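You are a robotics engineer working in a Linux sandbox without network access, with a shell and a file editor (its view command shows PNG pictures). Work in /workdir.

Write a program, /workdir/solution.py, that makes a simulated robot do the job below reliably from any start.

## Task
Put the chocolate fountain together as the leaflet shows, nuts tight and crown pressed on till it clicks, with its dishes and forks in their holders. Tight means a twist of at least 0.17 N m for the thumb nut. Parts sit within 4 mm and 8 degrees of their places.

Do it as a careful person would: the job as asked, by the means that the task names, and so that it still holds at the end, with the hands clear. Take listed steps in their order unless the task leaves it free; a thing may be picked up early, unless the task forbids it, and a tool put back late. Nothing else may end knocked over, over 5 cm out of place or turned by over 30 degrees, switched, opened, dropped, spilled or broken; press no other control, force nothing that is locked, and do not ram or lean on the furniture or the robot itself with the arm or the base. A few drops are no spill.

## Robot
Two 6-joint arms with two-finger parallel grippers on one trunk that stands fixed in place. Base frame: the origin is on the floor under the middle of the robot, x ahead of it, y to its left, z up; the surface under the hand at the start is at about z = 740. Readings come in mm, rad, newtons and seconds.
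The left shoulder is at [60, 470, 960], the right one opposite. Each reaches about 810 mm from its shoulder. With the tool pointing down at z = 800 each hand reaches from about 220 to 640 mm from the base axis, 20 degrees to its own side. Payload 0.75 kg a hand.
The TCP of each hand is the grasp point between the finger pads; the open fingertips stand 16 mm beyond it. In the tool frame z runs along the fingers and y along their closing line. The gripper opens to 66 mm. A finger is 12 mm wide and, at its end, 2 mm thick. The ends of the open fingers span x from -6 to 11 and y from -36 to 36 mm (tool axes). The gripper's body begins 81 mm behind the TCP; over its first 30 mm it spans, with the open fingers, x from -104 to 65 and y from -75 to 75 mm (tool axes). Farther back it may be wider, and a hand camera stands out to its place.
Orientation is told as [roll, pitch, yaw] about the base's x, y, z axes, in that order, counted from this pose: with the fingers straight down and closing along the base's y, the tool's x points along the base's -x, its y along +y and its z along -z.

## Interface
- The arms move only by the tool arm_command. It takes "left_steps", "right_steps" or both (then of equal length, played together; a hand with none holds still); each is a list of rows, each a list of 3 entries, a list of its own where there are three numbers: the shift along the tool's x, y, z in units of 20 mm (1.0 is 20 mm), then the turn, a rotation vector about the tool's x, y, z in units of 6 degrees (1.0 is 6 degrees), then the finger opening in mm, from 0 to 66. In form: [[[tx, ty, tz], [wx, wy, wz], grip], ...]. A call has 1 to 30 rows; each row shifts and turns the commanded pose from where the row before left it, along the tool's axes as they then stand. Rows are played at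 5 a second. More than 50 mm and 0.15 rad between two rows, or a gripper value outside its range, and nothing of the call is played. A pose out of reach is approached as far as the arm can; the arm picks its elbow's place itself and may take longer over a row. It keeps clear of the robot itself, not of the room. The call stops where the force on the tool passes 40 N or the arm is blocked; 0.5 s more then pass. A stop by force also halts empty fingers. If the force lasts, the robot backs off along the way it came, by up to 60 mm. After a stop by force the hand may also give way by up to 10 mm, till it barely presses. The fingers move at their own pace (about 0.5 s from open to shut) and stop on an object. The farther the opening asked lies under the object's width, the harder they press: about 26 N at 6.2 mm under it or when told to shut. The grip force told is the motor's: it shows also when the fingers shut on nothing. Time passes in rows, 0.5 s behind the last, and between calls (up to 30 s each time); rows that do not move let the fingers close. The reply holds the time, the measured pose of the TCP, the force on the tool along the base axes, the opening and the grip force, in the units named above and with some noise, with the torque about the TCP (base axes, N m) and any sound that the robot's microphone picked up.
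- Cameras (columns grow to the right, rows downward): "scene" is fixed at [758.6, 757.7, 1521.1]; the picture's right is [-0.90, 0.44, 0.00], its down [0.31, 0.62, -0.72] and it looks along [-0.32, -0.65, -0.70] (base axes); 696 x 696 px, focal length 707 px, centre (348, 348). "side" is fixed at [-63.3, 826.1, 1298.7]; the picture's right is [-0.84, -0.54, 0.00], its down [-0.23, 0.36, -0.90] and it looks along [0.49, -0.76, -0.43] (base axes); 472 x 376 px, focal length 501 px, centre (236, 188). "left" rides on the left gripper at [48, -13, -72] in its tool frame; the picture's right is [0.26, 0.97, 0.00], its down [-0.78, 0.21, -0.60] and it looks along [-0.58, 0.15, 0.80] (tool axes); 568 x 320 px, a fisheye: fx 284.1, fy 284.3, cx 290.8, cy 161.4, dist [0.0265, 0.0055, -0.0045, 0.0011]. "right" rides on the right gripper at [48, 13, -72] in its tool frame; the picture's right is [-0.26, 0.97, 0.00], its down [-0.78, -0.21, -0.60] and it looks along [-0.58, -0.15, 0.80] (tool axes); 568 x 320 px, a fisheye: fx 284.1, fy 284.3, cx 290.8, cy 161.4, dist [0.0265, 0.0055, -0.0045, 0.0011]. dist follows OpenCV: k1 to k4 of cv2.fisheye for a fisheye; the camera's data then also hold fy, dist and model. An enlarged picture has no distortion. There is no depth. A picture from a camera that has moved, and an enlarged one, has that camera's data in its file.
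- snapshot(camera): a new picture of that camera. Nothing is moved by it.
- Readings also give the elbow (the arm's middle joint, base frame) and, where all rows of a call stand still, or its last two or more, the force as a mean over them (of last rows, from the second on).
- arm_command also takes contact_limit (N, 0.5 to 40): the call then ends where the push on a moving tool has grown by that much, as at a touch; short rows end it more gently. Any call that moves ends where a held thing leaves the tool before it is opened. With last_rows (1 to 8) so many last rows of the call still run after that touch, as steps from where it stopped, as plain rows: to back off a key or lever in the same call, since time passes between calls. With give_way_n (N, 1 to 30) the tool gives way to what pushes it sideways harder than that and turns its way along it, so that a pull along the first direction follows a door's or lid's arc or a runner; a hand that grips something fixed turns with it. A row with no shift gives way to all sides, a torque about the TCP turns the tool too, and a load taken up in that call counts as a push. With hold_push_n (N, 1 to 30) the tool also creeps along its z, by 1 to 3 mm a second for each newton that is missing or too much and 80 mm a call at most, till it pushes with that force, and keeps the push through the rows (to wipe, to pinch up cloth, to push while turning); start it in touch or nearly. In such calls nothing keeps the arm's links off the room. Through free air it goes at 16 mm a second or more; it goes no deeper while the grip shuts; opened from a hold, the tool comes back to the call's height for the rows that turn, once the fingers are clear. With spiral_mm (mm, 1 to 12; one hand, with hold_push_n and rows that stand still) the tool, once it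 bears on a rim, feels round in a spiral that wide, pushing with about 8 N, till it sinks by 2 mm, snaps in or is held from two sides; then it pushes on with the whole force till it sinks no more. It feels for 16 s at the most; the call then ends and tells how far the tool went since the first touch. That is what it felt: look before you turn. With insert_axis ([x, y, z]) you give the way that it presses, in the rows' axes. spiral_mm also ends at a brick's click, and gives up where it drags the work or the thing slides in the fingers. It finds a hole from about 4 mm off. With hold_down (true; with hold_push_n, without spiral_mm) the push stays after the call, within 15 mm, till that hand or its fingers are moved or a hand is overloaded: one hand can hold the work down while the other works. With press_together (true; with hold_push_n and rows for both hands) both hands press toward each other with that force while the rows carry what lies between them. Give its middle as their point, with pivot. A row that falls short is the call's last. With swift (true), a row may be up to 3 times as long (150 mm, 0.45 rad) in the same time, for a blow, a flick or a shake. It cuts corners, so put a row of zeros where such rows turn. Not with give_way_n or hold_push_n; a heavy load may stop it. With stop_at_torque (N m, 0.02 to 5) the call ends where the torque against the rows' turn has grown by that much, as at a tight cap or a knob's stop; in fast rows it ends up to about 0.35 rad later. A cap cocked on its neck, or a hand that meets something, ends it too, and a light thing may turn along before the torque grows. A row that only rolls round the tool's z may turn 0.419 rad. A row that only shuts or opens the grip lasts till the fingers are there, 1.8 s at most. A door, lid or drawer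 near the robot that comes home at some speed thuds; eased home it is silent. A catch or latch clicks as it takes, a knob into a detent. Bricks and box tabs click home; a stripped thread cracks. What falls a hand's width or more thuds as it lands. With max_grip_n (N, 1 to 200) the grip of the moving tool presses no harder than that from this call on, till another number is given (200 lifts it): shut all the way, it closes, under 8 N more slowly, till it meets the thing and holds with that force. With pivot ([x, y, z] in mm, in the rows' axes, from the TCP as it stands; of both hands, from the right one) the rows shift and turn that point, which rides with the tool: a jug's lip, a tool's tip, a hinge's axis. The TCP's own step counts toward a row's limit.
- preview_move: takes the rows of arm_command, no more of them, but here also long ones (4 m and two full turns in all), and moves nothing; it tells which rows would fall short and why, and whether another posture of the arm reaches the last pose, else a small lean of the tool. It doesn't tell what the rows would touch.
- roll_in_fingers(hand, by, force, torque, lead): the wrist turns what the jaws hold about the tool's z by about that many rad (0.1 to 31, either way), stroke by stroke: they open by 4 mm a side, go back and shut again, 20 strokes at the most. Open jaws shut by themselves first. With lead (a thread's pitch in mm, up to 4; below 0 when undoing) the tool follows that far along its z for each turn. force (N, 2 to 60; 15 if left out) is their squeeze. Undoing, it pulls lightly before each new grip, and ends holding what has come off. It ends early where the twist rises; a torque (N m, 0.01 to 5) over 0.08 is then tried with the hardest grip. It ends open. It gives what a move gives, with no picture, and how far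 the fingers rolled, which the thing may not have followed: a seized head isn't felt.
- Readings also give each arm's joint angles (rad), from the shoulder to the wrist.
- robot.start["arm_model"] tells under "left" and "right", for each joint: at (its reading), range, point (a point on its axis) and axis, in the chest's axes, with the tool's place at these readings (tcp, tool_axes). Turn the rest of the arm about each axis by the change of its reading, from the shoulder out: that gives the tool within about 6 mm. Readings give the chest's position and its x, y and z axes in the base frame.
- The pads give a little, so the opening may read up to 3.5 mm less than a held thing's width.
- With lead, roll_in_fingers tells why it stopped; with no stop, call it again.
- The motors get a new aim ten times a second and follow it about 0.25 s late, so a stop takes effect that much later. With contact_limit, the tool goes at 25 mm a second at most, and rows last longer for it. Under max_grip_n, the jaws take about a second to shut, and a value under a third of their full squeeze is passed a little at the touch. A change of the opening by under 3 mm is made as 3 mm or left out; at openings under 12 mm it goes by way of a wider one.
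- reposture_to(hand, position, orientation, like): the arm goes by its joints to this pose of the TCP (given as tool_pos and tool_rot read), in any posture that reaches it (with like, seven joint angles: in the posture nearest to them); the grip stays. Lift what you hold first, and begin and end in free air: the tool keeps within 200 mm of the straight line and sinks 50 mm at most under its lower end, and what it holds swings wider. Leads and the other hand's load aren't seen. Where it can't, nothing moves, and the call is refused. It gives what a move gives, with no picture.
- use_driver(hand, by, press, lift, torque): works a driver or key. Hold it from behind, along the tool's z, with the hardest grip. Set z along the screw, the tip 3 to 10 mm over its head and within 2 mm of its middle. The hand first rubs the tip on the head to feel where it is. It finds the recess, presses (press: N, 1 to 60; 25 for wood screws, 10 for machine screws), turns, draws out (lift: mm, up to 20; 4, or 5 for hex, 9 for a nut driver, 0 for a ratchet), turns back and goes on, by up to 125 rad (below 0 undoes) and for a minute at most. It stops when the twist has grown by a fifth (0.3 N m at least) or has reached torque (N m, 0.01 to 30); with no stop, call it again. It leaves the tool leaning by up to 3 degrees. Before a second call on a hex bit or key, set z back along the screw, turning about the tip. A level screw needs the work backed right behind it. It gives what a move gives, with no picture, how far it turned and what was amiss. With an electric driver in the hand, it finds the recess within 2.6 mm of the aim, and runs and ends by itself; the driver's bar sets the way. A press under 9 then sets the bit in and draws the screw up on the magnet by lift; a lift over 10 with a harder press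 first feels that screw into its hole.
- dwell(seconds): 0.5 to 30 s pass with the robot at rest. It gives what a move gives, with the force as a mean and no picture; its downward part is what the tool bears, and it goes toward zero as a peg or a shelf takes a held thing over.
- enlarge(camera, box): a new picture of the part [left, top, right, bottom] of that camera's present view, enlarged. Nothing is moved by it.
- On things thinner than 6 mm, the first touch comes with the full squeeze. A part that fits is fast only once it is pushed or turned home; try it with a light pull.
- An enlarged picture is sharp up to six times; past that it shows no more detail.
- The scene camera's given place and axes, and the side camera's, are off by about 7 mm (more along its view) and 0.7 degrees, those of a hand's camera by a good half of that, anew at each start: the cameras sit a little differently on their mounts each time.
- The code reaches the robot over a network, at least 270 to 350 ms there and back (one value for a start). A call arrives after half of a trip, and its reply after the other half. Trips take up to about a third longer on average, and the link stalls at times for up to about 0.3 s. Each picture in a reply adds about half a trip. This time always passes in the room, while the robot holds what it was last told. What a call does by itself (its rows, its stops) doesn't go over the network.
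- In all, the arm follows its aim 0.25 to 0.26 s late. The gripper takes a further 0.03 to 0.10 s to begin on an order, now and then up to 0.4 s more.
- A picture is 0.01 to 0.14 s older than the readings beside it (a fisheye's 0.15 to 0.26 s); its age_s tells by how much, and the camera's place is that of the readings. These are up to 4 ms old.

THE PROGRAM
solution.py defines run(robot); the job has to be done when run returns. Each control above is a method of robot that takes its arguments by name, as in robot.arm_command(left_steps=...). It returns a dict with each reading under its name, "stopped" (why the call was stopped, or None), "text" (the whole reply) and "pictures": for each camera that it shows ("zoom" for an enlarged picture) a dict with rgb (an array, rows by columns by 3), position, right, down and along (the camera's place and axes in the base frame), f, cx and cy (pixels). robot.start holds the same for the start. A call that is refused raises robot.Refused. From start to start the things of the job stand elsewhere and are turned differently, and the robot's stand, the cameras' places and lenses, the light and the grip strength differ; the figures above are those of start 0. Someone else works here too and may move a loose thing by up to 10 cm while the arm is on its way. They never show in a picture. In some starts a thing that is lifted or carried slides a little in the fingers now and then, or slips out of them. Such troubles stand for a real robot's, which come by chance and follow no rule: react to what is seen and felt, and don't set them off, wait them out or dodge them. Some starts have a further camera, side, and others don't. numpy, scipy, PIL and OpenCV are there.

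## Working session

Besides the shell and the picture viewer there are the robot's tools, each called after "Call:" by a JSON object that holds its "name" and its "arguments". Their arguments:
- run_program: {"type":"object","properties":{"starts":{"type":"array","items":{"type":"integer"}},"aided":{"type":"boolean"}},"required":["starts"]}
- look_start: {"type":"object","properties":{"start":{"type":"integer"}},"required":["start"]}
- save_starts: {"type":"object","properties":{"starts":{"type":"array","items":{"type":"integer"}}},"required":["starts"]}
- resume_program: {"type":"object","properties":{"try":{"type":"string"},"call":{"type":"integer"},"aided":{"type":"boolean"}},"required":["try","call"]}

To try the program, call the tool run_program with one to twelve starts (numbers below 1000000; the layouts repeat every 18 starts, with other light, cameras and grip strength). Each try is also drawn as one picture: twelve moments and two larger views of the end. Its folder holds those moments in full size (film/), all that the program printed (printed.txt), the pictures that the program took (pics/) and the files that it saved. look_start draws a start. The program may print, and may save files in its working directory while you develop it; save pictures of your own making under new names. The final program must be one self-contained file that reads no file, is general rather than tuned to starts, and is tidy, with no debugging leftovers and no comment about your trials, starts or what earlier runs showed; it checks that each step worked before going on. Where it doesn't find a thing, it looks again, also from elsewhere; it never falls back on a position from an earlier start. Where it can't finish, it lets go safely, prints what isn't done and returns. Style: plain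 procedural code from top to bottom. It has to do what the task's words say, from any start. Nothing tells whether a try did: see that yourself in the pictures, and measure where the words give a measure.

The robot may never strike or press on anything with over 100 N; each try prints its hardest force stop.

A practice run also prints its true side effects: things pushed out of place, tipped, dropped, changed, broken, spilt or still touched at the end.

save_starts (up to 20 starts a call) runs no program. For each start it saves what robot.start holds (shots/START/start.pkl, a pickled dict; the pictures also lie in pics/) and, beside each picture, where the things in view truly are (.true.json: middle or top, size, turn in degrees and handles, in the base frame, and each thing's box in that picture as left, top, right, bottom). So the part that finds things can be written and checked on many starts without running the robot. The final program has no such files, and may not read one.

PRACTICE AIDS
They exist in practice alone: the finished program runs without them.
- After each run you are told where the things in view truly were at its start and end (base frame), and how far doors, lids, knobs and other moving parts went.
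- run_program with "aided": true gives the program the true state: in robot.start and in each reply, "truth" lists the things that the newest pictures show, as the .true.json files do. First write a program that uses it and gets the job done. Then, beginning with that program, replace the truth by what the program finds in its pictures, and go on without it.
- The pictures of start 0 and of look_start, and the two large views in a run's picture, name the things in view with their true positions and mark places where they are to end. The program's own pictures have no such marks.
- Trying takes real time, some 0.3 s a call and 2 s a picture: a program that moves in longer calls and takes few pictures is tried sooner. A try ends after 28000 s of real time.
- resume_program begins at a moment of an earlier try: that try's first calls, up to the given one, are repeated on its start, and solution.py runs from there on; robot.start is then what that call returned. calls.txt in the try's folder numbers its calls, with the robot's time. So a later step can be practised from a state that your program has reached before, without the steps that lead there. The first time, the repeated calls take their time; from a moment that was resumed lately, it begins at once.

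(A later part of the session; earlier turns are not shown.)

View /workdir/pics/m2.png

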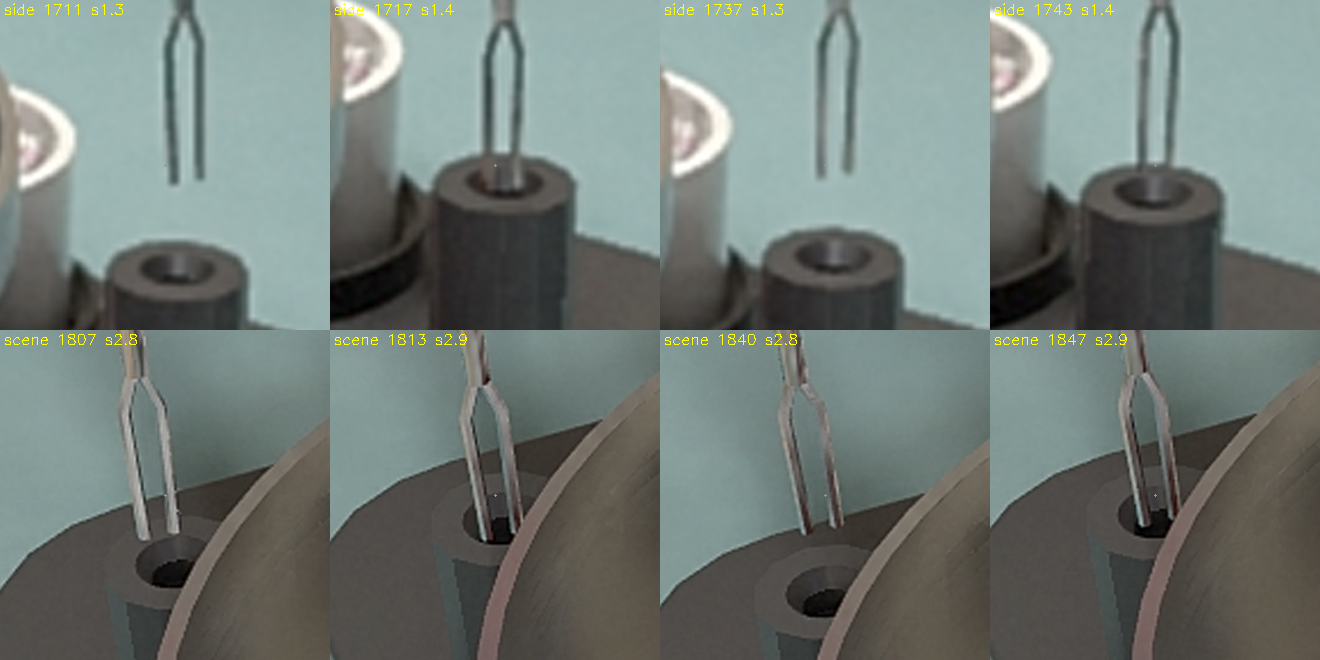

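```bash
cd /workdir && wc -l src/* && cat build.py && cat src/10_math* src/20_shapes*
```

```text
   85 src/10_math.py
  152 src/20_shapes.py
  283 src/30_vision.py
  113 src/40_arms.py
  144 src/45_room.py
  133 src/50_moves.py
  230 src/60_seeing.py
  151 src/65_finding.py
  141 src/70_grasps.py
  118 src/80_handling.py
  131 src/85_seating.py
  101 src/88_fastening.py
  136 src/90_job.py
 1918 total
import glob,sys,base64,os
s=''.join(open(f).read() for f in sorted(glob.glob('src/*.py')))
if len(sys.argv)>1:
    s+='\n\n'+open('dev/lib.py').read()
    for a in sys.argv[1:]:
        if a.endswith('.pkl'): s+='\nSTATE=%r\n'%base64.b64encode(open(a,'rb').read())
        else: s+='\n\n'+open(f'dev/{a}.py').read()
open('solution.py','w').write(s)
compile(s,'solution.py','exec')
import itertools

import numpy as np
import cv2
from scipy.spatial import ConvexHull
from scipy.spatial.transform import Rotation


# ---------------------------------------------------------------- frames

EX, EY, EZ = np.eye(3)
DOWN = np.diag([-1.0, 1.0, -1.0])
RAD = np.pi / 180
norm = np.linalg.norm


def unit(v):
    return v / np.maximum(norm(v, axis=-1, keepdims=True), 1e-12)


def turn(w):
    return cv2.Rodrigues(np.array(w, float))[0]


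def turn_of(R):
    return Rotation.from_matrix(R).as_rotvec()


def frame(p=(0, 0, 0), R=None):
    M = np.eye(4)
    M[:3, 3] = p
    if R is not None:
        M[:3, :3] = R
    return M


def inverse(M):
    return frame(-M[:3, :3].T @ M[:3, 3], M[:3, :3].T)


def carry(M, P):
    return np.asarray(P, float) @ M[:3, :3].T + M[:3, 3]


def shifted(M, d):
    return frame(M[:3, 3] + d, M[:3, :3])


def turned(M, w, about=None):
    """M turned by the rotation vector w about a point, its own origin by default."""
    c = M[:3, 3] if about is None else np.asarray(about, float)
    R = turn(w)
    return frame(c + R @ (M[:3, 3] - c), R @ M[:3, :3])


def upright(p, yaw=0.0):
    return frame(p, turn(EZ * yaw))


def yaw_of(M):
    return np.arctan2(M[1, 0], M[0, 0])


def lean_of(M):
    return np.arccos(np.clip(M[2, 2], -1, 1))


def wrap(a, period=2 * np.pi):
    return (a + period / 2) % period - period / 2


def swing(a, b):
    """The smallest rotation vector that takes direction a to direction b."""
    c = np.cross(a, b)
    return unit(c) * np.arctan2(norm(c), np.dot(a, b))


def blend(A, B, t):
    w = turn_of(B[:3, :3] @ A[:3, :3].T)
    return frame(A[:3, 3] + t * (B[:3, 3] - A[:3, 3]), turn(t * w) @ A[:3, :3])


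def tool_axes(heading, tilt):
    """Fingers tilted up from straight down toward a heading, closing along a level line."""
    return turn(EZ * heading) @ turn(-EY * tilt) @ DOWN


# ---------------------------------------------------------------- shapes (mm, z up from the foot)

def make_shape(middle, size, rings=(), sides=(), lines=(), cones=(), hulls=(), bulk=()):
    """A shape within size of its middle: edges to look for (rings, outlines of cones, lines), surfaces that hide things
    (cones, convex hulls) and the room it takes up (blocks)."""
    return {"middle": np.array(middle, float), "size": size, "rings": np.array(rings, float).reshape(-1, 4),
            "sides": np.array(sides, float).reshape(-1, 6), "lines": np.array(lines, float).reshape(-1, 2, 3),
            "cones": np.array(cones, float).reshape(-1, 6), "hulls": list(hulls), "bulk": np.array(bulk, float).reshape(-1, 9)}


def block(r, z0, z1, x=0, y=0, half=(0, 0), hollow=-1e4):
    """An upright block: all within r of a rectangle, but for a hollow round its middle. The last number is its yaw."""
    return (x, y, *half, r, hollow, z0, z1, 0)


def lathe(profile, x=0, y=0):
    return [(x, y, *a, *b) for a, b in zip(profile, profile[1:])]


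def rings_at(points, x=0, y=0):
    return [(x, y, r, z) for r, z in points]


def outline(corners, z):
    return [((*corners[i - 1], z), (*corners[i], z)) for i in range(len(corners))]


def hull(points):
    return np.unique(np.round(ConvexHull(np.array(points, float)).equations, 6), axis=0)


def prism(corners, z0, z1):
    return hull([(*p, z) for p in corners for z in (z0, z1)])


def oblong(x0, x1, y0, y1):
    return [(x0, y0), (x1, y0), (x1, y1), (x0, y1)]


def turned_part(profile, rings, sides, bulk):
    r, h = np.max(profile, axis=0)
    return make_shape((0, 0, h / 2), np.hypot(r, h / 2), rings_at([profile[i] for i in rings]),
                      [lathe(profile)[i] for i in sides], cones=lathe(profile), bulk=bulk)


STUDS = [(0, 56), (0, -56)]
RINGS = [(0, 152), (0, -152)]
SOCKETS = [(64, 124), (-64, 124), (64, -124), (-64, -124)]
RACK = np.array([145, 0, 0])
RACK_HOLES = [(0, 0), (0, 60), (0, 120), (0, 180)]
AUGER_HOLE = (0, -60)
TRAY_TOP, SOCKET_TOP, MOTOR_TOP, STUD_TOP, FLANGE_TOP, TOWER_TOP = 12, 52, 70, 92, 78, 243
MAT_THICKNESS = 12


def base_shape():
    tray = [(sx * 58.2 + 29.3 * np.cos(a), sy * 160.5 + 29.3 * np.sin(a))
            for k, (sx, sy) in enumerate(((1, 1), (-1, 1), (-1, -1), (1, -1)))
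            for a in (k + np.linspace(0, 1, 5)) * np.pi / 2]
    rings, sides = rings_at([(79.9, TRAY_TOP), (74.35, 68.45), (8.9, 74.9)]), []
    cones = lathe([(79.9, TRAY_TOP), (79.9, 52), (74.35, 68.45), (72, MOTOR_TOP), (8.9, MOTOR_TOP), (8.9, 74.9), (0, 74.9)])
    for x, y in STUDS:
        sides += lathe([(2.95, MOTOR_TOP + 2), (2.95, STUD_TOP - 2)], x, y)
        cones += lathe([(2.9, MOTOR_TOP), (2.9, STUD_TOP)], x, y)
    for x, y in RINGS:
        wall = [(26.6, TRAY_TOP), (27.7, 19.8), (28.9, 19.2), (29.4, TRAY_TOP)]
        rings += rings_at(wall, x, y)
        cones += lathe(wall, x, y)
    for x, y in SOCKETS:
        post = [(10.75, TRAY_TOP), (10.75, SOCKET_TOP), (6, SOCKET_TOP), (0, SOCKET_TOP)]
        rings += rings_at(post[:3], x, y)
        sides += lathe(post, x, y)[:1]
        cones += lathe(post, x, y)
    bulk = [block(30, 0, TRAY_TOP, half=(58, 160)), block(80, 0, MOTOR_TOP)] + [block(11, 0, SOCKET_TOP, *p) for p in SOCKETS]
    bulk += [block(29.5, 0, 20, *p) for p in RINGS] + [block(3, 0, STUD_TOP, *p) for p in STUDS]
    return make_shape((0, 0, 30), 205, rings, sides, outline(tray, 11.3), cones, [prism(np.array(tray) * 0.995, 0, 11)], bulk)


def rack_shape():
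    bar, stand = oblong(-14.05, 14.05, -25.1, 205.1), oblong(-20.05, 20.05, -80.05, -39.95)
    return make_shape((0, 60, 35), 155, [(x, y, 4.85, 35) for x, y in RACK_HOLES] + [(*AUGER_HOLE, 10.5, 40)],
                      lines=outline(bar, 35) + outline(stand, 40), hulls=[prism(bar, 0, 35), prism(stand, 0, 40)],
                      bulk=[block(0, 0, 35, 0, 90, (14, 115)), block(0, 0, 40, *AUGER_HOLE, (20, 20))])


def bowl_shape():
    shape = turned_part([(0, 3), (9.55, 3), (80, 3), (92.35, 22), (92.35, 36), (95, 36), (95, 22), (83, 0)], [1, 2, 4, 5], [],
                        [block(95, 0, 36, hollow=91), block(92, 0, 14, hollow=82), block(83, 0, 3)])
    shape["rings"] = np.vstack([shape["rings"], [(x, y, 3.55, 3) for x, y in STUDS]])
    return shape


def tower_shape():
    shape = turned_part([(22, 5), (22, 64.9), (19, 64.9), (19, 100.9), (16, 100.9), (16, 136.9), (13.45, 136.9),
                         (13.45, 170), (11, 170)], [1, 3, 5, 7, 8], [0, 2, 4, 6],
                        [block(22, 0, 5, half=(0, 48)), block(22, 0, 65), block(19, 0, 101), block(16, 0, 137), block(13.5, 0, 170)])
    flange = [(-12, 70), (12, 70), (26, 20), (26, -20), (12, -70), (-12, -70), (-26, -20), (-26, 20)]
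    shape["rings"] = np.vstack([shape["rings"], [(x, y, 3.5, 5) for x, y in STUDS]])
    return dict(shape, size=112, lines=np.array(outline(flange, 5), float), hulls=[prism(flange, 0, 5)])


def tier_shape(skirt, bore):
    return turned_part([(skirt - 0.1, 0), (skirt - 4.05, 9), ((skirt + bore) / 2, 17), (bore + 3.05, 22), (bore + 3.05, 34),
                        (bore, 34)], [0, 3, 4, 5] + [1] * (skirt > 60), [3],
                       [block(skirt, 0, 9), block((skirt + bore) / 2, 0, 17), block(bore + 3, 0, 34)])


def slab(z, x0, x1, y0, y1):
    return [(x, y, z) for x, y in oblong(x0, x1, y0, y1)]


def finger_pieces(opening):
    """Corners of the convex pieces of both fingers, in the tool's frame."""
    root = slab(-36, -22.5, 17.7, 5.5, 26)
    pieces = (slab(TIP[2], -1.2, 8, 0, 2) + root, root + slab(-47, -27, 26, 5.5, 30) + slab(-57, -27, 26, 5.5, 31) + slab(-81, -20, 17, 5.5, 31))
    return [(np.array(p) + EY * opening / 2) * [1, side, 1] for side in (-1, 1) for p in pieces]


def body_pieces(hand):
    """Corners of the gripper's rail, counterweight, camera and neck."""
    y = -13 if hand == "left" else 13
    return [np.array(p, float) for p in (
        slab(-81, -24, 22, -75, 75) + slab(-111, -24, 22, -75, 75) + slab(-111, -36, 36, -20, 20),
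        [(x, side * 24, z) for x, z in ((-103, -95), (-62, -113), (-117, -123), (-74, -143)) for side in (-1, 1)],
        slab(-70, 44, 54, y - 8, y + 8) + slab(-82, 40, 66, y - 13, y + 13) + slab(-94, 48, 62, y - 10, y + 10),
        slab(-111, -45, 22, -27, 27) + slab(-215, -45, 22, -27, 27))]


def fingers_shape(opening):
    outlines = [((-1.16, -0.1, 15.7), (-20.1, 5.1, -30)), ((8.04, -0.1, 15.7), (-1.16, -0.1, 15.7)), ((8.04, 2, 15.7), (16.46, 23.06, -30))]
    return make_shape(TIP, 130, lines=[(np.array(line) + EY * opening / 2) * [1, side, 1] for side in (-1, 1) for line in outlines])


TIP = np.array([3.4, 0, 15.7])
SHAPES = {
    "base": base_shape(),
    "rack": rack_shape(),
    "bowl": bowl_shape(),
    "tower": tower_shape(),
    "nut": turned_part([(3.25, 0), (12.2, 0), (12.2, 14), (3.25, 14)], [0, 1, 2, 3], [1], [block(12.3, 0, 14)]),
    "auger": turned_part([(4.45, 0), (4.45, 155), (6.35, 156.3), (6.35, 185.6), (0, 185.6)], [2, 3], [0, 2],
                         [block(9, 0, 150), block(6.5, 0, 186)]),
    "large tier": tier_shape(64, 19.5),
    "medium tier": tier_shape(52, 16.5),
    "small tier": tier_shape(40, 14),
    "crown": turned_part([(17.5, 0), (17.5, 35), (21.45, 40), (21.45, 46), (0, 46)], [0, 2, 3], [0, 2], [block(21.5, 0, 46)]),
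    "dish": turned_part([(25.4, 1.35), (25.5, 36), (22.85, 36), (0, 36)], [0, 1, 2], [0], [block(25.5, 0, 36)]),
    "fork": turned_part([(1.75, 0), (1.75, 100), (5.85, 104), (5.85, 157), (0, 157)], [3], [0, 2],
                        [block(2, 0, 100), block(6, 100, 158)]),
}
```

```bash
cd /workdir && cat src/30_vision* src/40_arms*
```

```text
# ---------------------------------------------------------------- pictures

def make_view(picture):
    """A picture with its camera's pose and lens, and a smoothed copy for finding edges."""
    axes = np.array([picture["right"], picture["down"], picture["along"]], float).T
    u, _, vt = np.linalg.svd(axes)
    rgb = np.ascontiguousarray(picture["rgb"], np.uint8)
    soft = cv2.GaussianBlur(rgb.astype(np.float32), (0, 0), 0.9)
    return {"rgb": rgb, "soft": 16 * np.sqrt(soft + 12), "pose": frame(picture["position"], u @ vt),
            "f": np.array([picture["f"], picture.get("fy", picture["f"])]),
            "c": np.array([picture["cx"], picture["cy"]]) - 0.5,
            "dist": picture.get("dist") if picture.get("model") == "fisheye" else None, "screens": [], "doubt": 0.12}


def project(view, P):
    Q = (np.asarray(P, float) - view["pose"][:3, 3]) @ view["pose"][:3, :3]
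    if view["dist"] is None:
        return Q[..., :2] / np.maximum(Q[..., 2:], 1.0) * view["f"] + view["c"]
    r = np.maximum(norm(Q[..., :2], axis=-1, keepdims=True), 1e-9)
    a = np.arctan2(r, Q[..., 2:])
    bent = a * np.polyval(np.append(view["dist"][::-1], 1), a * a)
    return Q[..., :2] / r * bent * view["f"] + view["c"]


def sight(view, uv):
    """Directions of the lines of sight through pixels."""
    d = (np.asarray(uv, float) - view["c"]) / view["f"]
    if view["dist"] is not None:
        bent = np.maximum(norm(d, axis=-1, keepdims=True), 1e-9)
        a = bent
        for _ in range(5):
            a = bent / np.polyval(np.append(view["dist"][::-1], 1), a * a)
        d = np.concatenate([d / bent * np.sin(a), np.cos(a)], -1)
    else:
        d = unit(np.concatenate([d, np.ones_like(d[..., :1])], -1))
    return d @ view["pose"][:3, :3].T


def at_height(view, uv, z):
    d, eye = sight(view, uv), view["pose"][:3, 3]
    return eye + d * (z - eye[2]) / np.minimum(d[..., 2:], -1e-3)


def in_picture(view, uv, margin=3):
    h, w = view["rgb"].shape[:2]
    return (uv[..., 0] > margin) & (uv[..., 0] < w - 1 - margin) & (uv[..., 1] > margin) & (uv[..., 1] < h - 1 - margin)


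def pixels(image, uv):
    flat = np.asarray(uv, np.float32).reshape(len(uv), -1, 2)
    got = cv2.remap(image, flat[..., 0], flat[..., 1], cv2.INTER_LINEAR, borderMode=cv2.BORDER_REPLICATE)
    return got.reshape(uv.shape[:-1] + image.shape[2:])


def px_per_mm(view, p):
    return view["f"][0] / norm(np.asarray(p) - view["pose"][:3, 3])


# ---------------------------------------------------------------- what hides what

def hidden_by(shape, P, eye, skin=0.8):
    """Which points a shape hides from an eye, all in the shape's own frame."""
    reach = norm(eye - P, axis=1)
    D = (eye - P) / reach[:, None]
    hidden = np.zeros(len(P), bool)
    cones = shape["cones"]
    if len(cones):
        x, y, r0, z0, r1, z1 = (c[None] for c in cones.T)
        px, py, pz = P[:, :1] - x, P[:, 1:2] - y, P[:, 2:]
        dx, dy, dz = D[:, :1], D[:, 1:2], D[:, 2:]
        flat = np.abs(z1 - z0) < 1e-6
        t = (z0 - pz) / np.where(np.abs(dz) < 1e-9, 1e-9, dz)
        r = np.hypot(px + t * dx, py + t * dy)
        hit = flat & (t > skin) & (t < reach[:, None]) & (r > np.minimum(r0, r1) - 1e-6) & (r < np.maximum(r0, r1))
        k = (r1 - r0) / np.where(flat, 1, z1 - z0)
        here = r0 + k * (pz - z0) - 0.05
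        a = dx * dx + dy * dy - (k * dz) ** 2
        a = np.where(np.abs(a) < 1e-9, 1e-9, a)
        b = px * dx + py * dy - here * k * dz
        square = b * b - a * (px * px + py * py - here * here)
        root = np.sqrt(np.maximum(square, 0))
        for t in ((-b - root) / a, (-b + root) / a):
            z = pz + t * dz
            hit |= ~flat & (square > 0) & (t > skin) & (t < reach[:, None]) & ((z - z0) * (z - z1) < 0)
        hidden |= hit.any(1)
    for planes in shape["hulls"]:
        out, rate = P @ planes[:, :3].T + planes[:, 3] + 0.05, D @ planes[:, :3].T
        t = -out / np.where(np.abs(rate) < 1e-9, 1e-9, rate)
        enter = np.where(rate < 0, t, -1e9).max(1)
        leave = np.where(rate >= 0, t, 1e9).min(1)
        hidden |= (enter < leave) & (leave > skin) & (enter < reach)
    return hidden


def hidden_in(view, P, screens):
    hidden = np.zeros(len(P), bool)
    eye = view["pose"][:3, 3]
    rays = unit(P - eye)
    for shape, pose in screens:
        near = ~hidden & (norm(np.cross(rays, carry(pose, shape["middle"]) - eye), axis=1) < shape["size"])
        if near.any():
            back = inverse(pose)
            hidden[near] = hidden_by(shape, carry(back, P[near]), carry(back, eye))
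    return hidden


def edge_points(shape, eye, step):
    """Points along a shape's edges and outlines as seen from an eye, their directions and their edge's number."""
    P, D, which = [], [], []

    def add(points, directions):
        which.append(np.full(len(points), len(P)))
        P.append(points)
        D.append(np.broadcast_to(directions, points.shape))

    def add_line(a, b):
        n = int(np.clip(norm(b - a) / step, 1, 30))
        add(a + (np.arange(n)[:, None] + 0.5) / n * (b - a), unit(b - a))

    for x, y, r, z in shape["rings"]:
        a = np.linspace(0, 2 * np.pi, int(np.clip(2 * np.pi * r / step, 12, 90)), endpoint=False)
        c, s = np.cos(a), np.sin(a)
        add(np.stack([x + r * c, y + r * s, z + 0 * c], 1), np.stack([-s, c, 0 * c], 1))
    for x, y, r0, z0, r1, z1 in shape["sides"]:
        cos = (r0 + (r1 - r0) / (z1 - z0) * (eye[2] - z0)) / max(np.hypot(eye[0] - x, eye[1] - y), 1e-6)
        for sign in (-1, 1) if abs(cos) < 0.9 else ():
            a = np.arctan2(eye[1] - y, eye[0] - x) + sign * np.arccos(cos)
            out = np.array([np.cos(a), np.sin(a), 0])
            add_line(np.array([x, y, z0]) + r0 * out, np.array([x, y, z1]) + r1 * out)
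    for a, b in shape["lines"]:
        add_line(a, b)
    return np.concatenate(P), np.concatenate(D), np.concatenate(which)


def seen_edges(view, shape, pose, screens=(), spacing=7):
    """The edge points of a shape at a pose that a view should show: own-frame points, pixels and pixel normals."""
    eye = carry(inverse(pose), view["pose"][:3, 3])
    P, D, which = edge_points(shape, eye, spacing / px_per_mm(view, carry(pose, shape["middle"])))
    W = carry(pose, P)
    uv = project(view, W)
    keep = in_picture(view, uv) & ((W - view["pose"][:3, 3]) @ view["pose"][:3, 2] > 10)
    keep[keep] = ~hidden_by(shape, P[keep], eye)
    keep[keep] = ~hidden_in(view, W[keep], list(screens) + view["screens"])
    cells = np.round(uv[keep] / (0.7 * spacing)) @ [1e3, 1e6] + which[keep]
    keep[keep] = np.isin(np.arange(len(cells)), np.unique(cells, return_index=True)[1])
    along = unit(project(view, W[keep] + 0.2 * D[keep] @ pose[:3, :3].T) - uv[keep])
    return P[keep], uv[keep], along[:, ::-1] * [1, -1], which[keep]


# ---------------------------------------------------------------- fitting a shape to edges

def edge_strength(view, uv, normal, reach, width=2):
    """Strength of the colour change across each point's normal, at whole pixels from -reach to reach."""
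    across = np.arange(-reach - 1, reach + 2)[None, :, None, None] * normal[:, None, None]
    along = np.linspace(-width, width, 3)[None, None, :, None] * (normal[:, ::-1] * [1, -1])[:, None, None]
    colours = pixels(view["soft"], uv[:, None, None] + across + along).mean(2)
    return norm(colours[:, 2:] - colours[:, :-2], axis=2) / 2


def nearest_edges(view, uv, normal, reach):
    """For each point the offset of the likeliest edge along its normal, and how distinct that edge is (0 to 1)."""
    g = edge_strength(view, uv, normal, reach + 1)
    left, mid, right = g[:, :-2], g[:, 1:-1], g[:, 2:]
    offsets = np.arange(-reach, reach + 1)
    distinct = mid ** 2 / (mid ** 2 + 2.5 ** 2) * (mid >= left) * (mid > right)
    best = (distinct * mid ** 0.5 * np.exp(-1.5 * (offsets / reach) ** 2)).argmax(1)
    i = np.arange(len(uv))
    curve = np.minimum(left[i, best] - 2 * mid[i, best] + right[i, best], -1e-6)
    return offsets[best] + np.clip(0.5 * (left[i, best] - right[i, best]) / curve, -0.5, 0.5), distinct[i, best]


def nudged(pose, x, about):
    """The pose after a shift x[:3] and a turn x[3:] about a point."""
    return shifted(turned(pose, x[3:], about), x[:3])


def pixel_rates(view, W, about):
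    """How the pixels of points move with a shift and a turn about a point: n x 2 x 6."""
    uv = project(view, W)
    J = np.stack([(project(view, W + 0.05 * e) - uv) / 0.05 for e in np.eye(3)], 2)
    return np.concatenate([J, np.cross((W - about)[:, None], J)], 2)


def edge_maps(view, tolerance):
    """For eight directions, where the picture has an edge across that direction within some pixels."""
    level = int(np.clip(np.log2(max(tolerance, 1) / 1.5), 0, 2))
    if ("maps", level) not in view:
        image = view["soft"]
        for _ in range(max(level - 1, 0)):
            image = cv2.pyrDown(image)
        gx, gy = cv2.Sobel(image, -1, 1, 0) / 8, cv2.Sobel(image, -1, 0, 1) / 8
        g = [norm(gx * np.float32(np.cos(a)) + gy * np.float32(np.sin(a)), axis=2) for a in np.arange(8) * np.pi / 8]
        maps = []
        for k in range(8):
            own = np.maximum(g[k] - 1.5 * g[k - 4], 0) ** 2
            own = cv2.GaussianBlur(own / (own + 2.5 ** 2), (0, 0), 1.0)
            maps.append(cv2.GaussianBlur(cv2.dilate(own, np.ones((3, 3))), (0, 0), 1.0 + 0.8 * (level > 0)))
        view["maps", level] = np.stack(maps)
    return view["maps", level], 2 ** max(level - 1, 0)


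def vote(view, shape, pose, moves, about, grain, screens=(), most=260):
    """How well the shape's edges meet the picture's after each of many small moves; grain (mm) is their spacing."""
    P, uv, normal, _ = seen_edges(view, shape, pose, screens)
    if len(P) < 8:
        return np.zeros(len(moves))
    some = slice(None, None, int(np.ceil(len(P) / most)))
    P, uv, normal = P[some], uv[some], normal[some]
    maps, shrink = edge_maps(view, grain * px_per_mm(view, carry(pose, shape["middle"])))
    J = pixel_rates(view, carry(pose, P), about).astype(np.float32)
    direction = np.round(np.arctan2(normal[:, 1], normal[:, 0]) * 8 / np.pi).astype(int) % 8
    col, row = (np.clip(((uv[:, k:k + 1] + J[:, k] @ moves.T.astype(np.float32)) / shrink + 0.5).astype(np.int32),
                        0, maps.shape[2 - k] - 1) for k in (0, 1))
    return maps[direction[:, None], row, col].sum(0) / (len(P) + 15)


def move_grid(*axes):
    """All sums of multiples of some moves; each axis is (move as six numbers, extent, step)."""
    ticks = [np.arange(-int(np.ceil(extent / step)), int(np.ceil(extent / step)) + 1) * step for _, extent, step in axes]
    return np.stack(np.meshgrid(*ticks, indexing="ij"), -1).reshape(-1, len(axes)) @ np.array([a[0] for a in axes])


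def as_shift(d):
    return np.append(d, np.zeros(3))


def as_turn(w):
    return np.append(np.zeros(3), w)


def best_moves(moves, scores, count, apart, lever):
    """The best-scoring moves that differ from each other; lever (mm) weighs turns against shifts."""
    scores, weights, found = scores.copy(), np.repeat([1.0, lever], 3), []
    while len(found) < count and scores.max() > 0:
        found.append(moves[scores.argmax()])
        scores[norm((moves - found[-1]) * weights, axis=1) < apart] = 0
    return found


def fit(parts, pose, views, spread, about=None, reaches=(3, 2, 1.2, 0.8, 0.6), screens=(), prior=None):
    """Fit a rigid group of shapes, given as (shape, pose within the group), to the edges in some views.

    spread is how far the pose may be from the prior (three shifts and three turns about a point, or their covariance).
    Gives the pose, the share
    of edge points that were found, their number, and the remaining uncertainty as a covariance."""
    prior = pose if prior is None else prior
    anchor = parts[0][0]["middle"] if about is None else carry(inverse(pose), about)
    stiffness = np.linalg.inv(spread) if np.ndim(spread) == 2 else np.diag(1 / np.array(spread, float) ** 2)
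    found, count, H = 0.0, 0, stiffness
    for reach in reaches:
        about = carry(pose, anchor)
        rows = []
        for view in views:
            own = []
            for k, (shape, within) in enumerate(parts):
                others = [(s, pose @ M) for i, (s, M) in enumerate(parts) if i != k]
                P, uv, normal, _ = seen_edges(view, shape, pose @ within, others + list(screens))
                if len(P):
                    W = carry(pose @ within, P)
                    scale = view["f"][0] / norm(W - view["pose"][:3, 3], axis=1)
                    span = max(2, int(round(reach * np.median(scale))))
                    offset, distinct = nearest_edges(view, uv, normal, span)
                    J = np.einsum("ni,nij->nj", normal, pixel_rates(view, W, about))
                    own.append(np.column_stack([J, offset, distinct, 0 * offset + max(0.6, span / 3), np.hypot(0.4, view["doubt"] * scale)]))
            if own:
                own = np.vstack(own)
                own[:, 9] *= np.sqrt(1 + len(own) / 10)
                rows.append(own)
        if not rows:
            return {"pose": pose, "found": 0.0, "count": 0, "cov": np.linalg.inv(stiffness)}
        rows = np.vstack(rows)
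        J, (offset, distinct, slack, noise) = rows[:, :6], rows[:, 6:].T
        home = np.append(carry(prior, anchor) - about, turn_of(prior[:3, :3] @ pose[:3, :3].T))
        x = np.zeros(6)
        for wide in (2.0, 1.0, 1.0):
            weight = distinct / (1 + ((offset - J @ x) / (wide * slack)) ** 2) ** 2 / noise ** 2
            H = J.T @ (J * weight[:, None]) + stiffness
            x = np.linalg.solve(H, J.T @ (weight * offset) + stiffness @ home)
        pose = nudged(pose, x, about)
        found, count = np.mean(distinct / (1 + ((offset - J @ x) / (1.5 * slack)) ** 4)), len(rows)
    return {"pose": pose, "found": found, "count": count, "cov": np.linalg.inv(H)}


# ---------------------------------------------------------------- the arms' geometry

HANDS = ("left", "right")
OTHER = {"left": "right", "right": "left"}
SIDE = {"left": 1, "right": -1}
SHOULDER = {hand: np.array([60.0, 470 * SIDE[hand], 960]) for hand in HANDS}
UPPER_ARM, FOREARM, HAND_LENGTH, KINK = 305.9, 300.1, 199.45, 0.196
JOINT_RANGE = np.array([[-1.6, -1.7, 0.55, -2.85, 0.28, -2.85], [1.6, 1.15, 2.85, 2.85, 2.05, 2.85]])
ERROR_SPREAD = np.array([12, 12, 5, 0.005, 0.005, 0.02] + [0.005, 0.006, 0.006, 0.035, 0.035, 0.035]
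                        + [0.0007, 0.001, 0.008, 0.008] + [0.4, 0.4, 0.4, 0.008, 0.008, 0.008])

arms = {}


def links(hand, q):
    """Points on the six joints' axes, those axes, and the tool's pose."""
    waist = turn(EZ * q[0])
    fore = waist @ turn(EY * (q[1] + q[2]))
    rolled = fore @ turn(EZ * q[3])
    R = rolled @ turn(EY * q[4]) @ turn(EZ * q[5])
    elbow = SHOULDER[hand] + waist @ turn(EY * (q[1] + KINK))[:, 2] * UPPER_ARM
    wrist = elbow + fore[:, 2] * FOREARM
    return (np.array([SHOULDER[hand], SHOULDER[hand], elbow, wrist, wrist, wrist]),
            np.array([EZ, waist[:, 1], waist[:, 1], fore[:, 2], rolled[:, 1], R[:, 2]]), frame(wrist + R[:, 2] * HAND_LENGTH, R))


def joint_rates(hand, q, about):
    """Shift of a point on the hand and the hand's turn per radian of each joint: 6 x 6."""
    points, axes, _ = links(hand, q)
    return np.vstack([np.cross(axes, about - points).T, axes.T])


def wrist_angles(q, R):
    W = (turn(EZ * q[0]) @ turn(EY * (q[1] + q[2]))).T @ R
    return np.array([np.arctan2(W[1, 2], W[0, 2]), np.arccos(np.clip(W[2, 2], -1, 1)), np.arctan2(W[2, 1], -W[2, 0])])


def motor_angles(hand, M):
    """The joint angles for a tool pose as the motors read it; out of reach the arm is stretched toward it."""
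    w = M[:3, 3] - M[:3, 2] * HAND_LENGTH - SHOULDER[hand]
    d, slope = norm(w), np.arctan2(np.hypot(w[0], w[1]), w[2])
    upper = slope - np.arccos(np.clip((UPPER_ARM ** 2 + d * d - FOREARM ** 2) / (2 * UPPER_ARM * d), -1, 1))
    fore = slope + np.arccos(np.clip((FOREARM ** 2 + d * d - UPPER_ARM ** 2) / (2 * FOREARM * d), -1, 1))
    q = np.array([np.arctan2(w[1], w[0]), upper - KINK, fore - upper + KINK])
    return np.append(q, wrist_angles(q, M[:3, :3]))


def within_range(q):
    return np.min(np.minimum(q - JOINT_RANGE[0], JOINT_RANGE[1] - q))


def gravity_torques(hand, q):
    """Roughly what the arm's weight puts on each joint, in N m."""
    points, axes, M = links(hand, q)
    loads = ((1, 8, (points[1] + points[2]) / 2), (2, 7, (points[2] + points[3]) / 2), (5, 10, carry(M, (-12, 0, -115))))
    return sum(-weight * np.cross(axes, p - points)[:, 2] * (np.arange(6) <= last) for last, weight, p in loads) / 1000


def joint_errors(hand, q):
    """How the joints' offsets and their sag under weight add to what the motors read: 6 x 10."""
    return np.hstack([np.eye(6), np.diag(gravity_torques(hand, q))[:, 1:5]])


def stand_of(hand):
    arm = arms[hand]
    return nudged(arm["stand"], arm["errors"][:6], np.zeros(3))


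def true_angles(hand, q):
    return q + joint_errors(hand, q) @ arms[hand]["errors"][6:16]


def true_pose(hand, q):
    """Where the tool truly is, in the fountain's frame, when the motors read q."""
    return stand_of(hand) @ links(hand, true_angles(hand, q))[2]


def angles_for(hand, M):
    """What the motors must read for the tool to be at a pose in the fountain's frame."""
    true = motor_angles(hand, inverse(stand_of(hand)) @ M)
    q = 2 * true - true_angles(hand, true)
    return q + true - true_angles(hand, q)


def tool_pose(hand):
    return true_pose(hand, arms[hand]["q"])


def mount_of(hand):
    arm = arms[hand]
    return nudged(arm["mount"], arm["errors"][16:], TIP)


def learn_errors(hand, q, camera, about, cov):
    """Take into the arm's errors that its camera was found at a pose, within cov of a shift and a turn about a point."""
    arm = arms[hand]
    stand, tool = stand_of(hand), true_pose(hand, q)
    expected = tool @ mount_of(hand)
    move = camera @ inverse(expected)
    miss = np.append(carry(move, about) - about, turn_of(move[:3, :3]))

    def rigid(R, centre):
        return np.block([[R, np.cross(R.T, about - centre).T], [np.zeros((3, 3)), R]])

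    joints = np.kron(np.eye(2), stand[:3, :3]) @ joint_rates(hand, true_angles(hand, q), carry(inverse(stand), about))
    H = np.hstack([rigid(np.eye(3), np.zeros(3)), joints @ joint_errors(hand, q), rigid(tool[:3, :3], carry(tool, TIP))])
    play = joints * [0.0005, 0.001, 0.001, 0.003, 0.003, 0.003]
    S = H @ arm["cov"] @ H.T + cov + play @ play.T
    gain = arm["cov"] @ H.T @ np.linalg.inv(S)
    arm["errors"] = arm["errors"] + gain @ miss
    arm["cov"] = arm["cov"] - gain @ S @ gain.T
```

```bash
cd /workdir && cat src/45_room* src/50_moves*
```

```text
# ---------------------------------------------------------------- room to move in

things = []
SCENERY = np.array([block(0, -100, 0, -20, 0, (194, 489)), block(0, -100, -MAT_THICKNESS, 150, 0, (405, 1500)),
                    block(0, -20, 330, 330, -320, (112, 220)), block(0, -100, 900, 0, -900, (900, 150))])


def surface_points(pieces, step=9):
    points = []
    for corners in pieces:
        for a, b, c in corners[ConvexHull(corners).simplices]:
            n = int(max(norm(b - a), norm(c - a), norm(c - b)) / step * 2) + 1
            points += [a + (b - a) * i / n + (c - a) * j / n for i in range(n + 1) for j in range(n + 1 - i)]
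    points = np.vstack(list(pieces) + [points])
    return np.vstack(list(pieces) + [points[np.unique(np.round(points / step), axis=0, return_index=True)[1]]])


FINGER_POINTS = surface_points(finger_pieces(1e-3), 6)
BODY_POINTS = {hand: surface_points(body_pieces(hand), 13) for hand in HANDS}


def hand_points(hand, opening):
    return np.vstack([FINGER_POINTS + np.sign(FINGER_POINTS[:, 1:2]) * EY * opening / 2, BODY_POINTS[hand]])


def thing_points(thing):
    """Points on the outside of a thing, in its own frame."""
    a = np.arange(20)[:, None] * np.pi / 10
    around = np.hstack([np.cos(a), np.sin(a)])
    return np.vstack([np.column_stack([around * r + np.sign(around) * (hx, hy) + (x, y), z + 0 * a])
                      for x, y, hx, hy, r, _, z0, z1, _ in SHAPES[thing["name"]]["bulk"]
                      for z in np.linspace(z0, z1, int((z1 - z0) / 25) + 2)])


def bulk_of(thing, pose=None):
    pose = thing["pose"] if pose is None else pose
    bulk = SHAPES[thing["name"]]["bulk"].copy()
    if lean_of(pose) > 15 * RAD:
        return np.array([block(r + hy, p[2] - r - hy, p[2] + r, *p[:2]) for x, y, _, hy, r, _, z0, z1, _ in bulk
                         for p in carry(pose, [(x, y, z) for z in np.linspace(z0, z1, int((z1 - z0) / 10) + 2)])])
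    middles = carry(pose, np.column_stack([bulk[:, :2], bulk[:, 7]]))
    bulk[:, :2], bulk[:, 8] = middles[:, :2], yaw_of(pose)
    bulk[:, 6:8] += middles[:, 2:] - bulk[:, 7:8]
    return bulk


def arm_line(hand, q):
    """Points along the upper arm and the forearm."""
    points = carry(stand_of(hand), links(hand, q)[0][1:4])
    return np.vstack([np.linspace(points[0], points[1], 6)[2:], np.linspace(points[1], points[2], 9)[1:]])


def obstacles(hand, skip=(), other_arm=True):
    """The blocks that a hand has to keep clear of."""
    platform = [block(0, -100, 85, stand_of(hand)[0, 3] - 40, 0, (200, 900))]
    blocks = [SCENERY, platform] + [bulk_of(t) for t in things if not any(t is s for s in list(skip) + [arms[hand]["holds"]])]
    if other_arm:
        other = OTHER[hand]
        balls = [(p, 55) for p in arm_line(other, arms[other]["q"])]
        balls += [(carry(tool_pose(other), p), r) for p, r in (((0, 0, -25), 55), ((0, -40, -96), 55), ((0, 40, -96), 55),
                                                               ((-85, 0, -118), 50), ((50, 0, -82), 30), ((-10, 0, -160), 55))]
        blocks.append([block(r, p[2] - r, p[2] + r, *p[:2]) for p, r in balls])
    return np.vstack(blocks)


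def distances(P, blocks):
    """From each point to each block; below zero inside."""
    x, y, hx, hy, r, hollow, z0, z1, yaw = blocks.T
    dx, dy, z = P[:, :1] - x, P[:, 1:2] - y, P[:, 2:]
    u, v = np.abs(dx * np.cos(yaw) + dy * np.sin(yaw)) - hx, np.abs(dy * np.cos(yaw) - dx * np.sin(yaw)) - hy
    d = np.hypot(np.maximum(u, 0), np.maximum(v, 0)) + np.minimum(np.maximum(u, v), 0)
    side, up = np.maximum(d - r, hollow - d), np.maximum(z - z1, z0 - z)
    return np.hypot(np.maximum(side, 0), np.maximum(up, 0)) + np.minimum(np.maximum(side, up), 0)


def gap(P, blocks, most=60):
    """The least distance between some points and some blocks, up to most."""
    middle = (P.min(0) + P.max(0)) / 2
    near = distances(middle[None], blocks)[0] < norm(P - middle, axis=1).max() + most
    return min(most, distances(P, blocks[near]).min()) if near.any() else most


def clearance(hand, q, points, blocks):
    """How far the arm, with some points that ride on its tool, is from the blocks."""
    return min(gap(carry(true_pose(hand, q), points), blocks), gap(arm_line(hand, q), blocks, 100) - 40)


def leg(hand, a, b, level):
    """Joint angles from a to b: straight through the joints, or so that a held thing only turns about the vertical."""
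    count = int(np.max(np.abs(b - a) * [20, 20, 15, 8, 9, 8])) + 1
    path = np.linspace(a, b, count + 1)
    if not level:
        return path[1:]
    A, B = links(hand, a)[2], links(hand, b)[2]
    heading = yaw_of(B @ inverse(A))
    for angle in (heading, heading - np.sign(heading) * 2 * np.pi):
        count = max(count, int(abs(angle) * 9) + 1)
        path, tipped = np.linspace(a, b, count + 1), turned(B, -EZ * angle)
        for q, t in zip(path, np.linspace(0, 1, count + 1)):
            q[3:] = wrist_angles(q, turn(EZ * angle * t) @ blend(A, tipped, t)[:3, :3])
        if path[:, 4].min() > 0.2 and np.abs(path[:, 3:]).max() < 2.95 and np.abs(np.diff(path, axis=0)).max() < 0.5:
            return path[1:]
    return None


def drawn_back(hand, q, up, back):
    """The same attitude with the wrist raised and drawn toward the shoulder."""
    M = links(hand, q)[2]
    wrist = M[:3, 3] - M[:3, 2] * HAND_LENGTH - SHOULDER[hand]
    height = min(wrist[2] + up, 400)
    out = np.clip(norm(wrist[:2]) - back, 200, np.sqrt(580 ** 2 - height ** 2))
    return motor_angles(hand, shifted(M, np.append(unit(wrist[:2]) * out, height) - wrist))


def route(hand, start, goal, points, blocks, level):
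    """A path of joint angles that keeps clear of the blocks, or None."""
    ends = [(true_pose(hand, q)[:3, 3], clearance(hand, q, points, blocks) - 3) for q in (start, goal)]
    known = {}

    def free(q):
        p = true_pose(hand, q)[:3, 3]
        return clearance(hand, q, points, blocks) > min([28] + [room + 0.15 * norm(p - end) for end, room in ends])

    def clear_leg(a, b):
        key = a.tobytes() + b.tobytes()
        if key not in known:
            path = leg(hand, a, b, level)
            known[key] = path if path is not None and all(free(q) for q in path[::-1]) else None
        return known[key]

    def ways_out(q):
        detours = [drawn_back(hand, q, up, back) for up in (0, 70, 150, 260) for back in (0, 90, 200) if up or back]
        return [q] + [d for d in detours if within_range(d) > -0.05]

    def length(stops):
        return sum(norm((b - a) * [2, 2, 1.5, 0.5, 0.7, 0.4]) for a, b in zip(stops, stops[1:]))

    for stops in sorted(([start, a, b, goal] for a in ways_out(start) for b in ways_out(goal)), key=length):
        legs = [(a, b) for a, b in zip(stops, stops[1:]) if a is not b]
        if all(clear_leg(*pair) is not None for pair in legs[:1] + legs[:0:-1]):
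            return np.vstack([clear_leg(*pair) for pair in legs])
    return None


# ---------------------------------------------------------------- moving

class Trouble(Exception):
    """A step did not work out."""


link = {"heard": ""}
PARKED = {hand: np.array([0.25 * SIDE[hand], -0.45, 1.85, 0, 1.5, 0]) for hand in HANDS}


def read(reply):
    for hand, arm in arms.items():
        roll, pitch, yaw = reply[hand + "_tool_rot"]
        arm["q"] = motor_angles(hand, frame(reply[hand + "_tool_pos"], turn(EZ * yaw) @ turn(EY * pitch) @ turn(EX * roll) @ DOWN))
        arm["width"] = reply[hand + "_width"]
        if arm["holds"] is not None:
            arm["holds"]["pose"] = tool_pose(hand) @ arm["holds"]["in hand"]
    link["reply"] = reply
    link["heard"] += str(reply.get("heard", ""))
    return reply


def reposture(hand, q):
    """Go by the joints to an aim that is then known exactly."""
    M = links(hand, q)[2]
    angles = Rotation.from_matrix(M[:3, :3] @ DOWN).as_euler("xyz")
    read(link["robot"].reposture_to(hand=hand, position=M[:3, 3].tolist(), orientation=angles.tolist()))
    arms[hand]["aim"] = q


def send(hand, aims, grip=None):
    """Play a row for each aim, given as motor angles; rows that are too long are split."""
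    arm = arms[hand]
    grip = float(arm["grip"] if grip is None else np.clip(grip, 0, 66))
    rows, here = [], links(hand, arm["aim"])[2]
    for q in aims:
        goal, start = links(hand, q)[2], here
        step = inverse(start) @ goal
        count = int(max(norm(step[:3, 3]) / 49, norm(turn_of(step[:3, :3])) / 0.147)) + 1
        for k in range(count):
            there = blend(start, goal, (k + 1) / count)
            step, here = inverse(here) @ there, there
            rows.append([(step[:3, 3] / 20).tolist(), (turn_of(step[:3, :3]) / (6 * RAD)).tolist(), grip])
    arm["aim"], arm["grip"] = np.array(aims[-1]), grip
    for k in range(0, len(rows), 30):
        reply = read(link["robot"].arm_command(**{hand + "_steps": rows[k:k + 30]}))
        if reply["stopped"]:
            arm["aim"] = arm["q"] + lag(hand, arm["q"], 0)
            raise Trouble("the %s arm was %s" % (hand, reply["stopped"]))


def lag(hand, q, way):
    """How far the aim must lead each joint against sag and friction when it turns one way (1), the other (-1) or rests."""
    arm = arms[hand]
    load = np.ones(6)
    load[1] = 0.1 + 0.9 * gravity_torques(hand, q)[1] / 8
    return (arm["sag"] + way * arm["rub"]) * load


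def follow(hand, path, grip=None, free=True, rest=True):
    """Make the joints pass through a path and rest at its end. A free move also teaches their sag and friction."""
    arm = arms[hand]
    ways = np.clip(np.diff(np.vstack([arm["q"], path]), axis=0) / [0.0006, 0.0012, 0.0015, 0.002, 0.002, 0.002], -1, 1)
    aims = [q + lag(hand, q, way) for q, way in zip(path, ways)]
    send(hand, aims + [aims[-1], path[-1] + lag(hand, path[-1], 0)] * rest, grip)
    miss = np.clip(path[-1] - arm["q"], -0.012, 0.012)
    if free:
        moving = np.abs(ways[-1]) > 0.99
        arm["sag"] += miss * np.where(moving, 0.4, [0.4, 0, 0.3, 0.4, 0.4, 0.4])
        arm["rub"][1:3] = np.maximum(arm["rub"] + 0.4 * miss * ways[-1] * moving, 0.003)[1:3]


def miss_of(hand, M, point):
    """How far a point that rides on the tool is from where it would be with the tool at M, and by what angle."""
    here = tool_pose(hand)
    return carry(here, point) - carry(M, point), norm(turn_of(here[:3, :3] @ M[:3, :3].T))


def settle(hand, M, slack=0.7, point=TIP, tries=5):
    """Correct the arm's trailing until the tool is at a pose."""
    q = angles_for(hand, M)
    for _ in range(tries):
        off, angle = miss_of(hand, M, point)
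        if norm(off * [1, 1, 0.6]) < slack and angle < slack * 0.6 * RAD:
            break
        follow(hand, [q])


def straight(hand, M, step=12.0, start=None):
    """The joint angles along a straight line of the tool, slowing at its end."""
    start = tool_pose(hand) if start is None else start
    count = int(max(norm(M[:3, 3] - start[:3, 3]), 200 * norm(turn_of(M[:3, :3] @ start[:3, :3].T))) / step) + 1
    return [angles_for(hand, blend(start, M, t)) for t in list((np.arange(count) + 0.7) / count) + [1]]


def glide(hand, M, step=12.0, grip=None, free=True):
    follow(hand, straight(hand, M, step), grip, free)


def riding_points(hand, opening=None):
    arm = arms[hand]
    points = hand_points(hand, arm["width"] if opening is None else opening)
    return points if arm["holds"] is None else np.vstack([points, carry(arm["holds"]["in hand"], thing_points(arm["holds"]))])


def travel(hand, q, grip=None):
    """Go to some joint angles on a free route, with a held thing kept level and the other arm out of the way."""
    arm = arms[hand]
    if q is not PARKED[hand]:
        park(OTHER[hand])
    points, blocks = riding_points(hand, max(arm["width"], grip or 0)), obstacles(hand)
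    path = route(hand, arm["q"], q, points, blocks, arm["holds"] is not None) if clearance(hand, q, points, blocks) > 0 else None
    if path is None:
        raise Trouble("there is no free way for the %s arm" % hand)
    path = np.vstack([arm["q"], path])
    eased = [0.7 * path[0] + 0.3 * path[1]] + list(path[1:-1]) + [0.3 * path[-2] + 0.7 * path[-1], 0.07 * path[-2] + 0.93 * path[-1], q]
    follow(hand, eased, grip)
    if norm(miss_of(hand, true_pose(hand, q), TIP)[0]) > 20:
        raise Trouble("the %s arm did not get to its goal" % hand)


def park(hand):
    if norm(arms[hand]["q"] - PARKED[hand]) > 0.2:
        travel(hand, PARKED[hand])
        reposture(hand, arms[hand]["aim"])


def grip_at(hand, opening):
    """Move only the fingers; gives the width at which they come to rest."""
    send(hand, [arms[hand]["aim"]], opening)
    return arms[hand]["width"]
```

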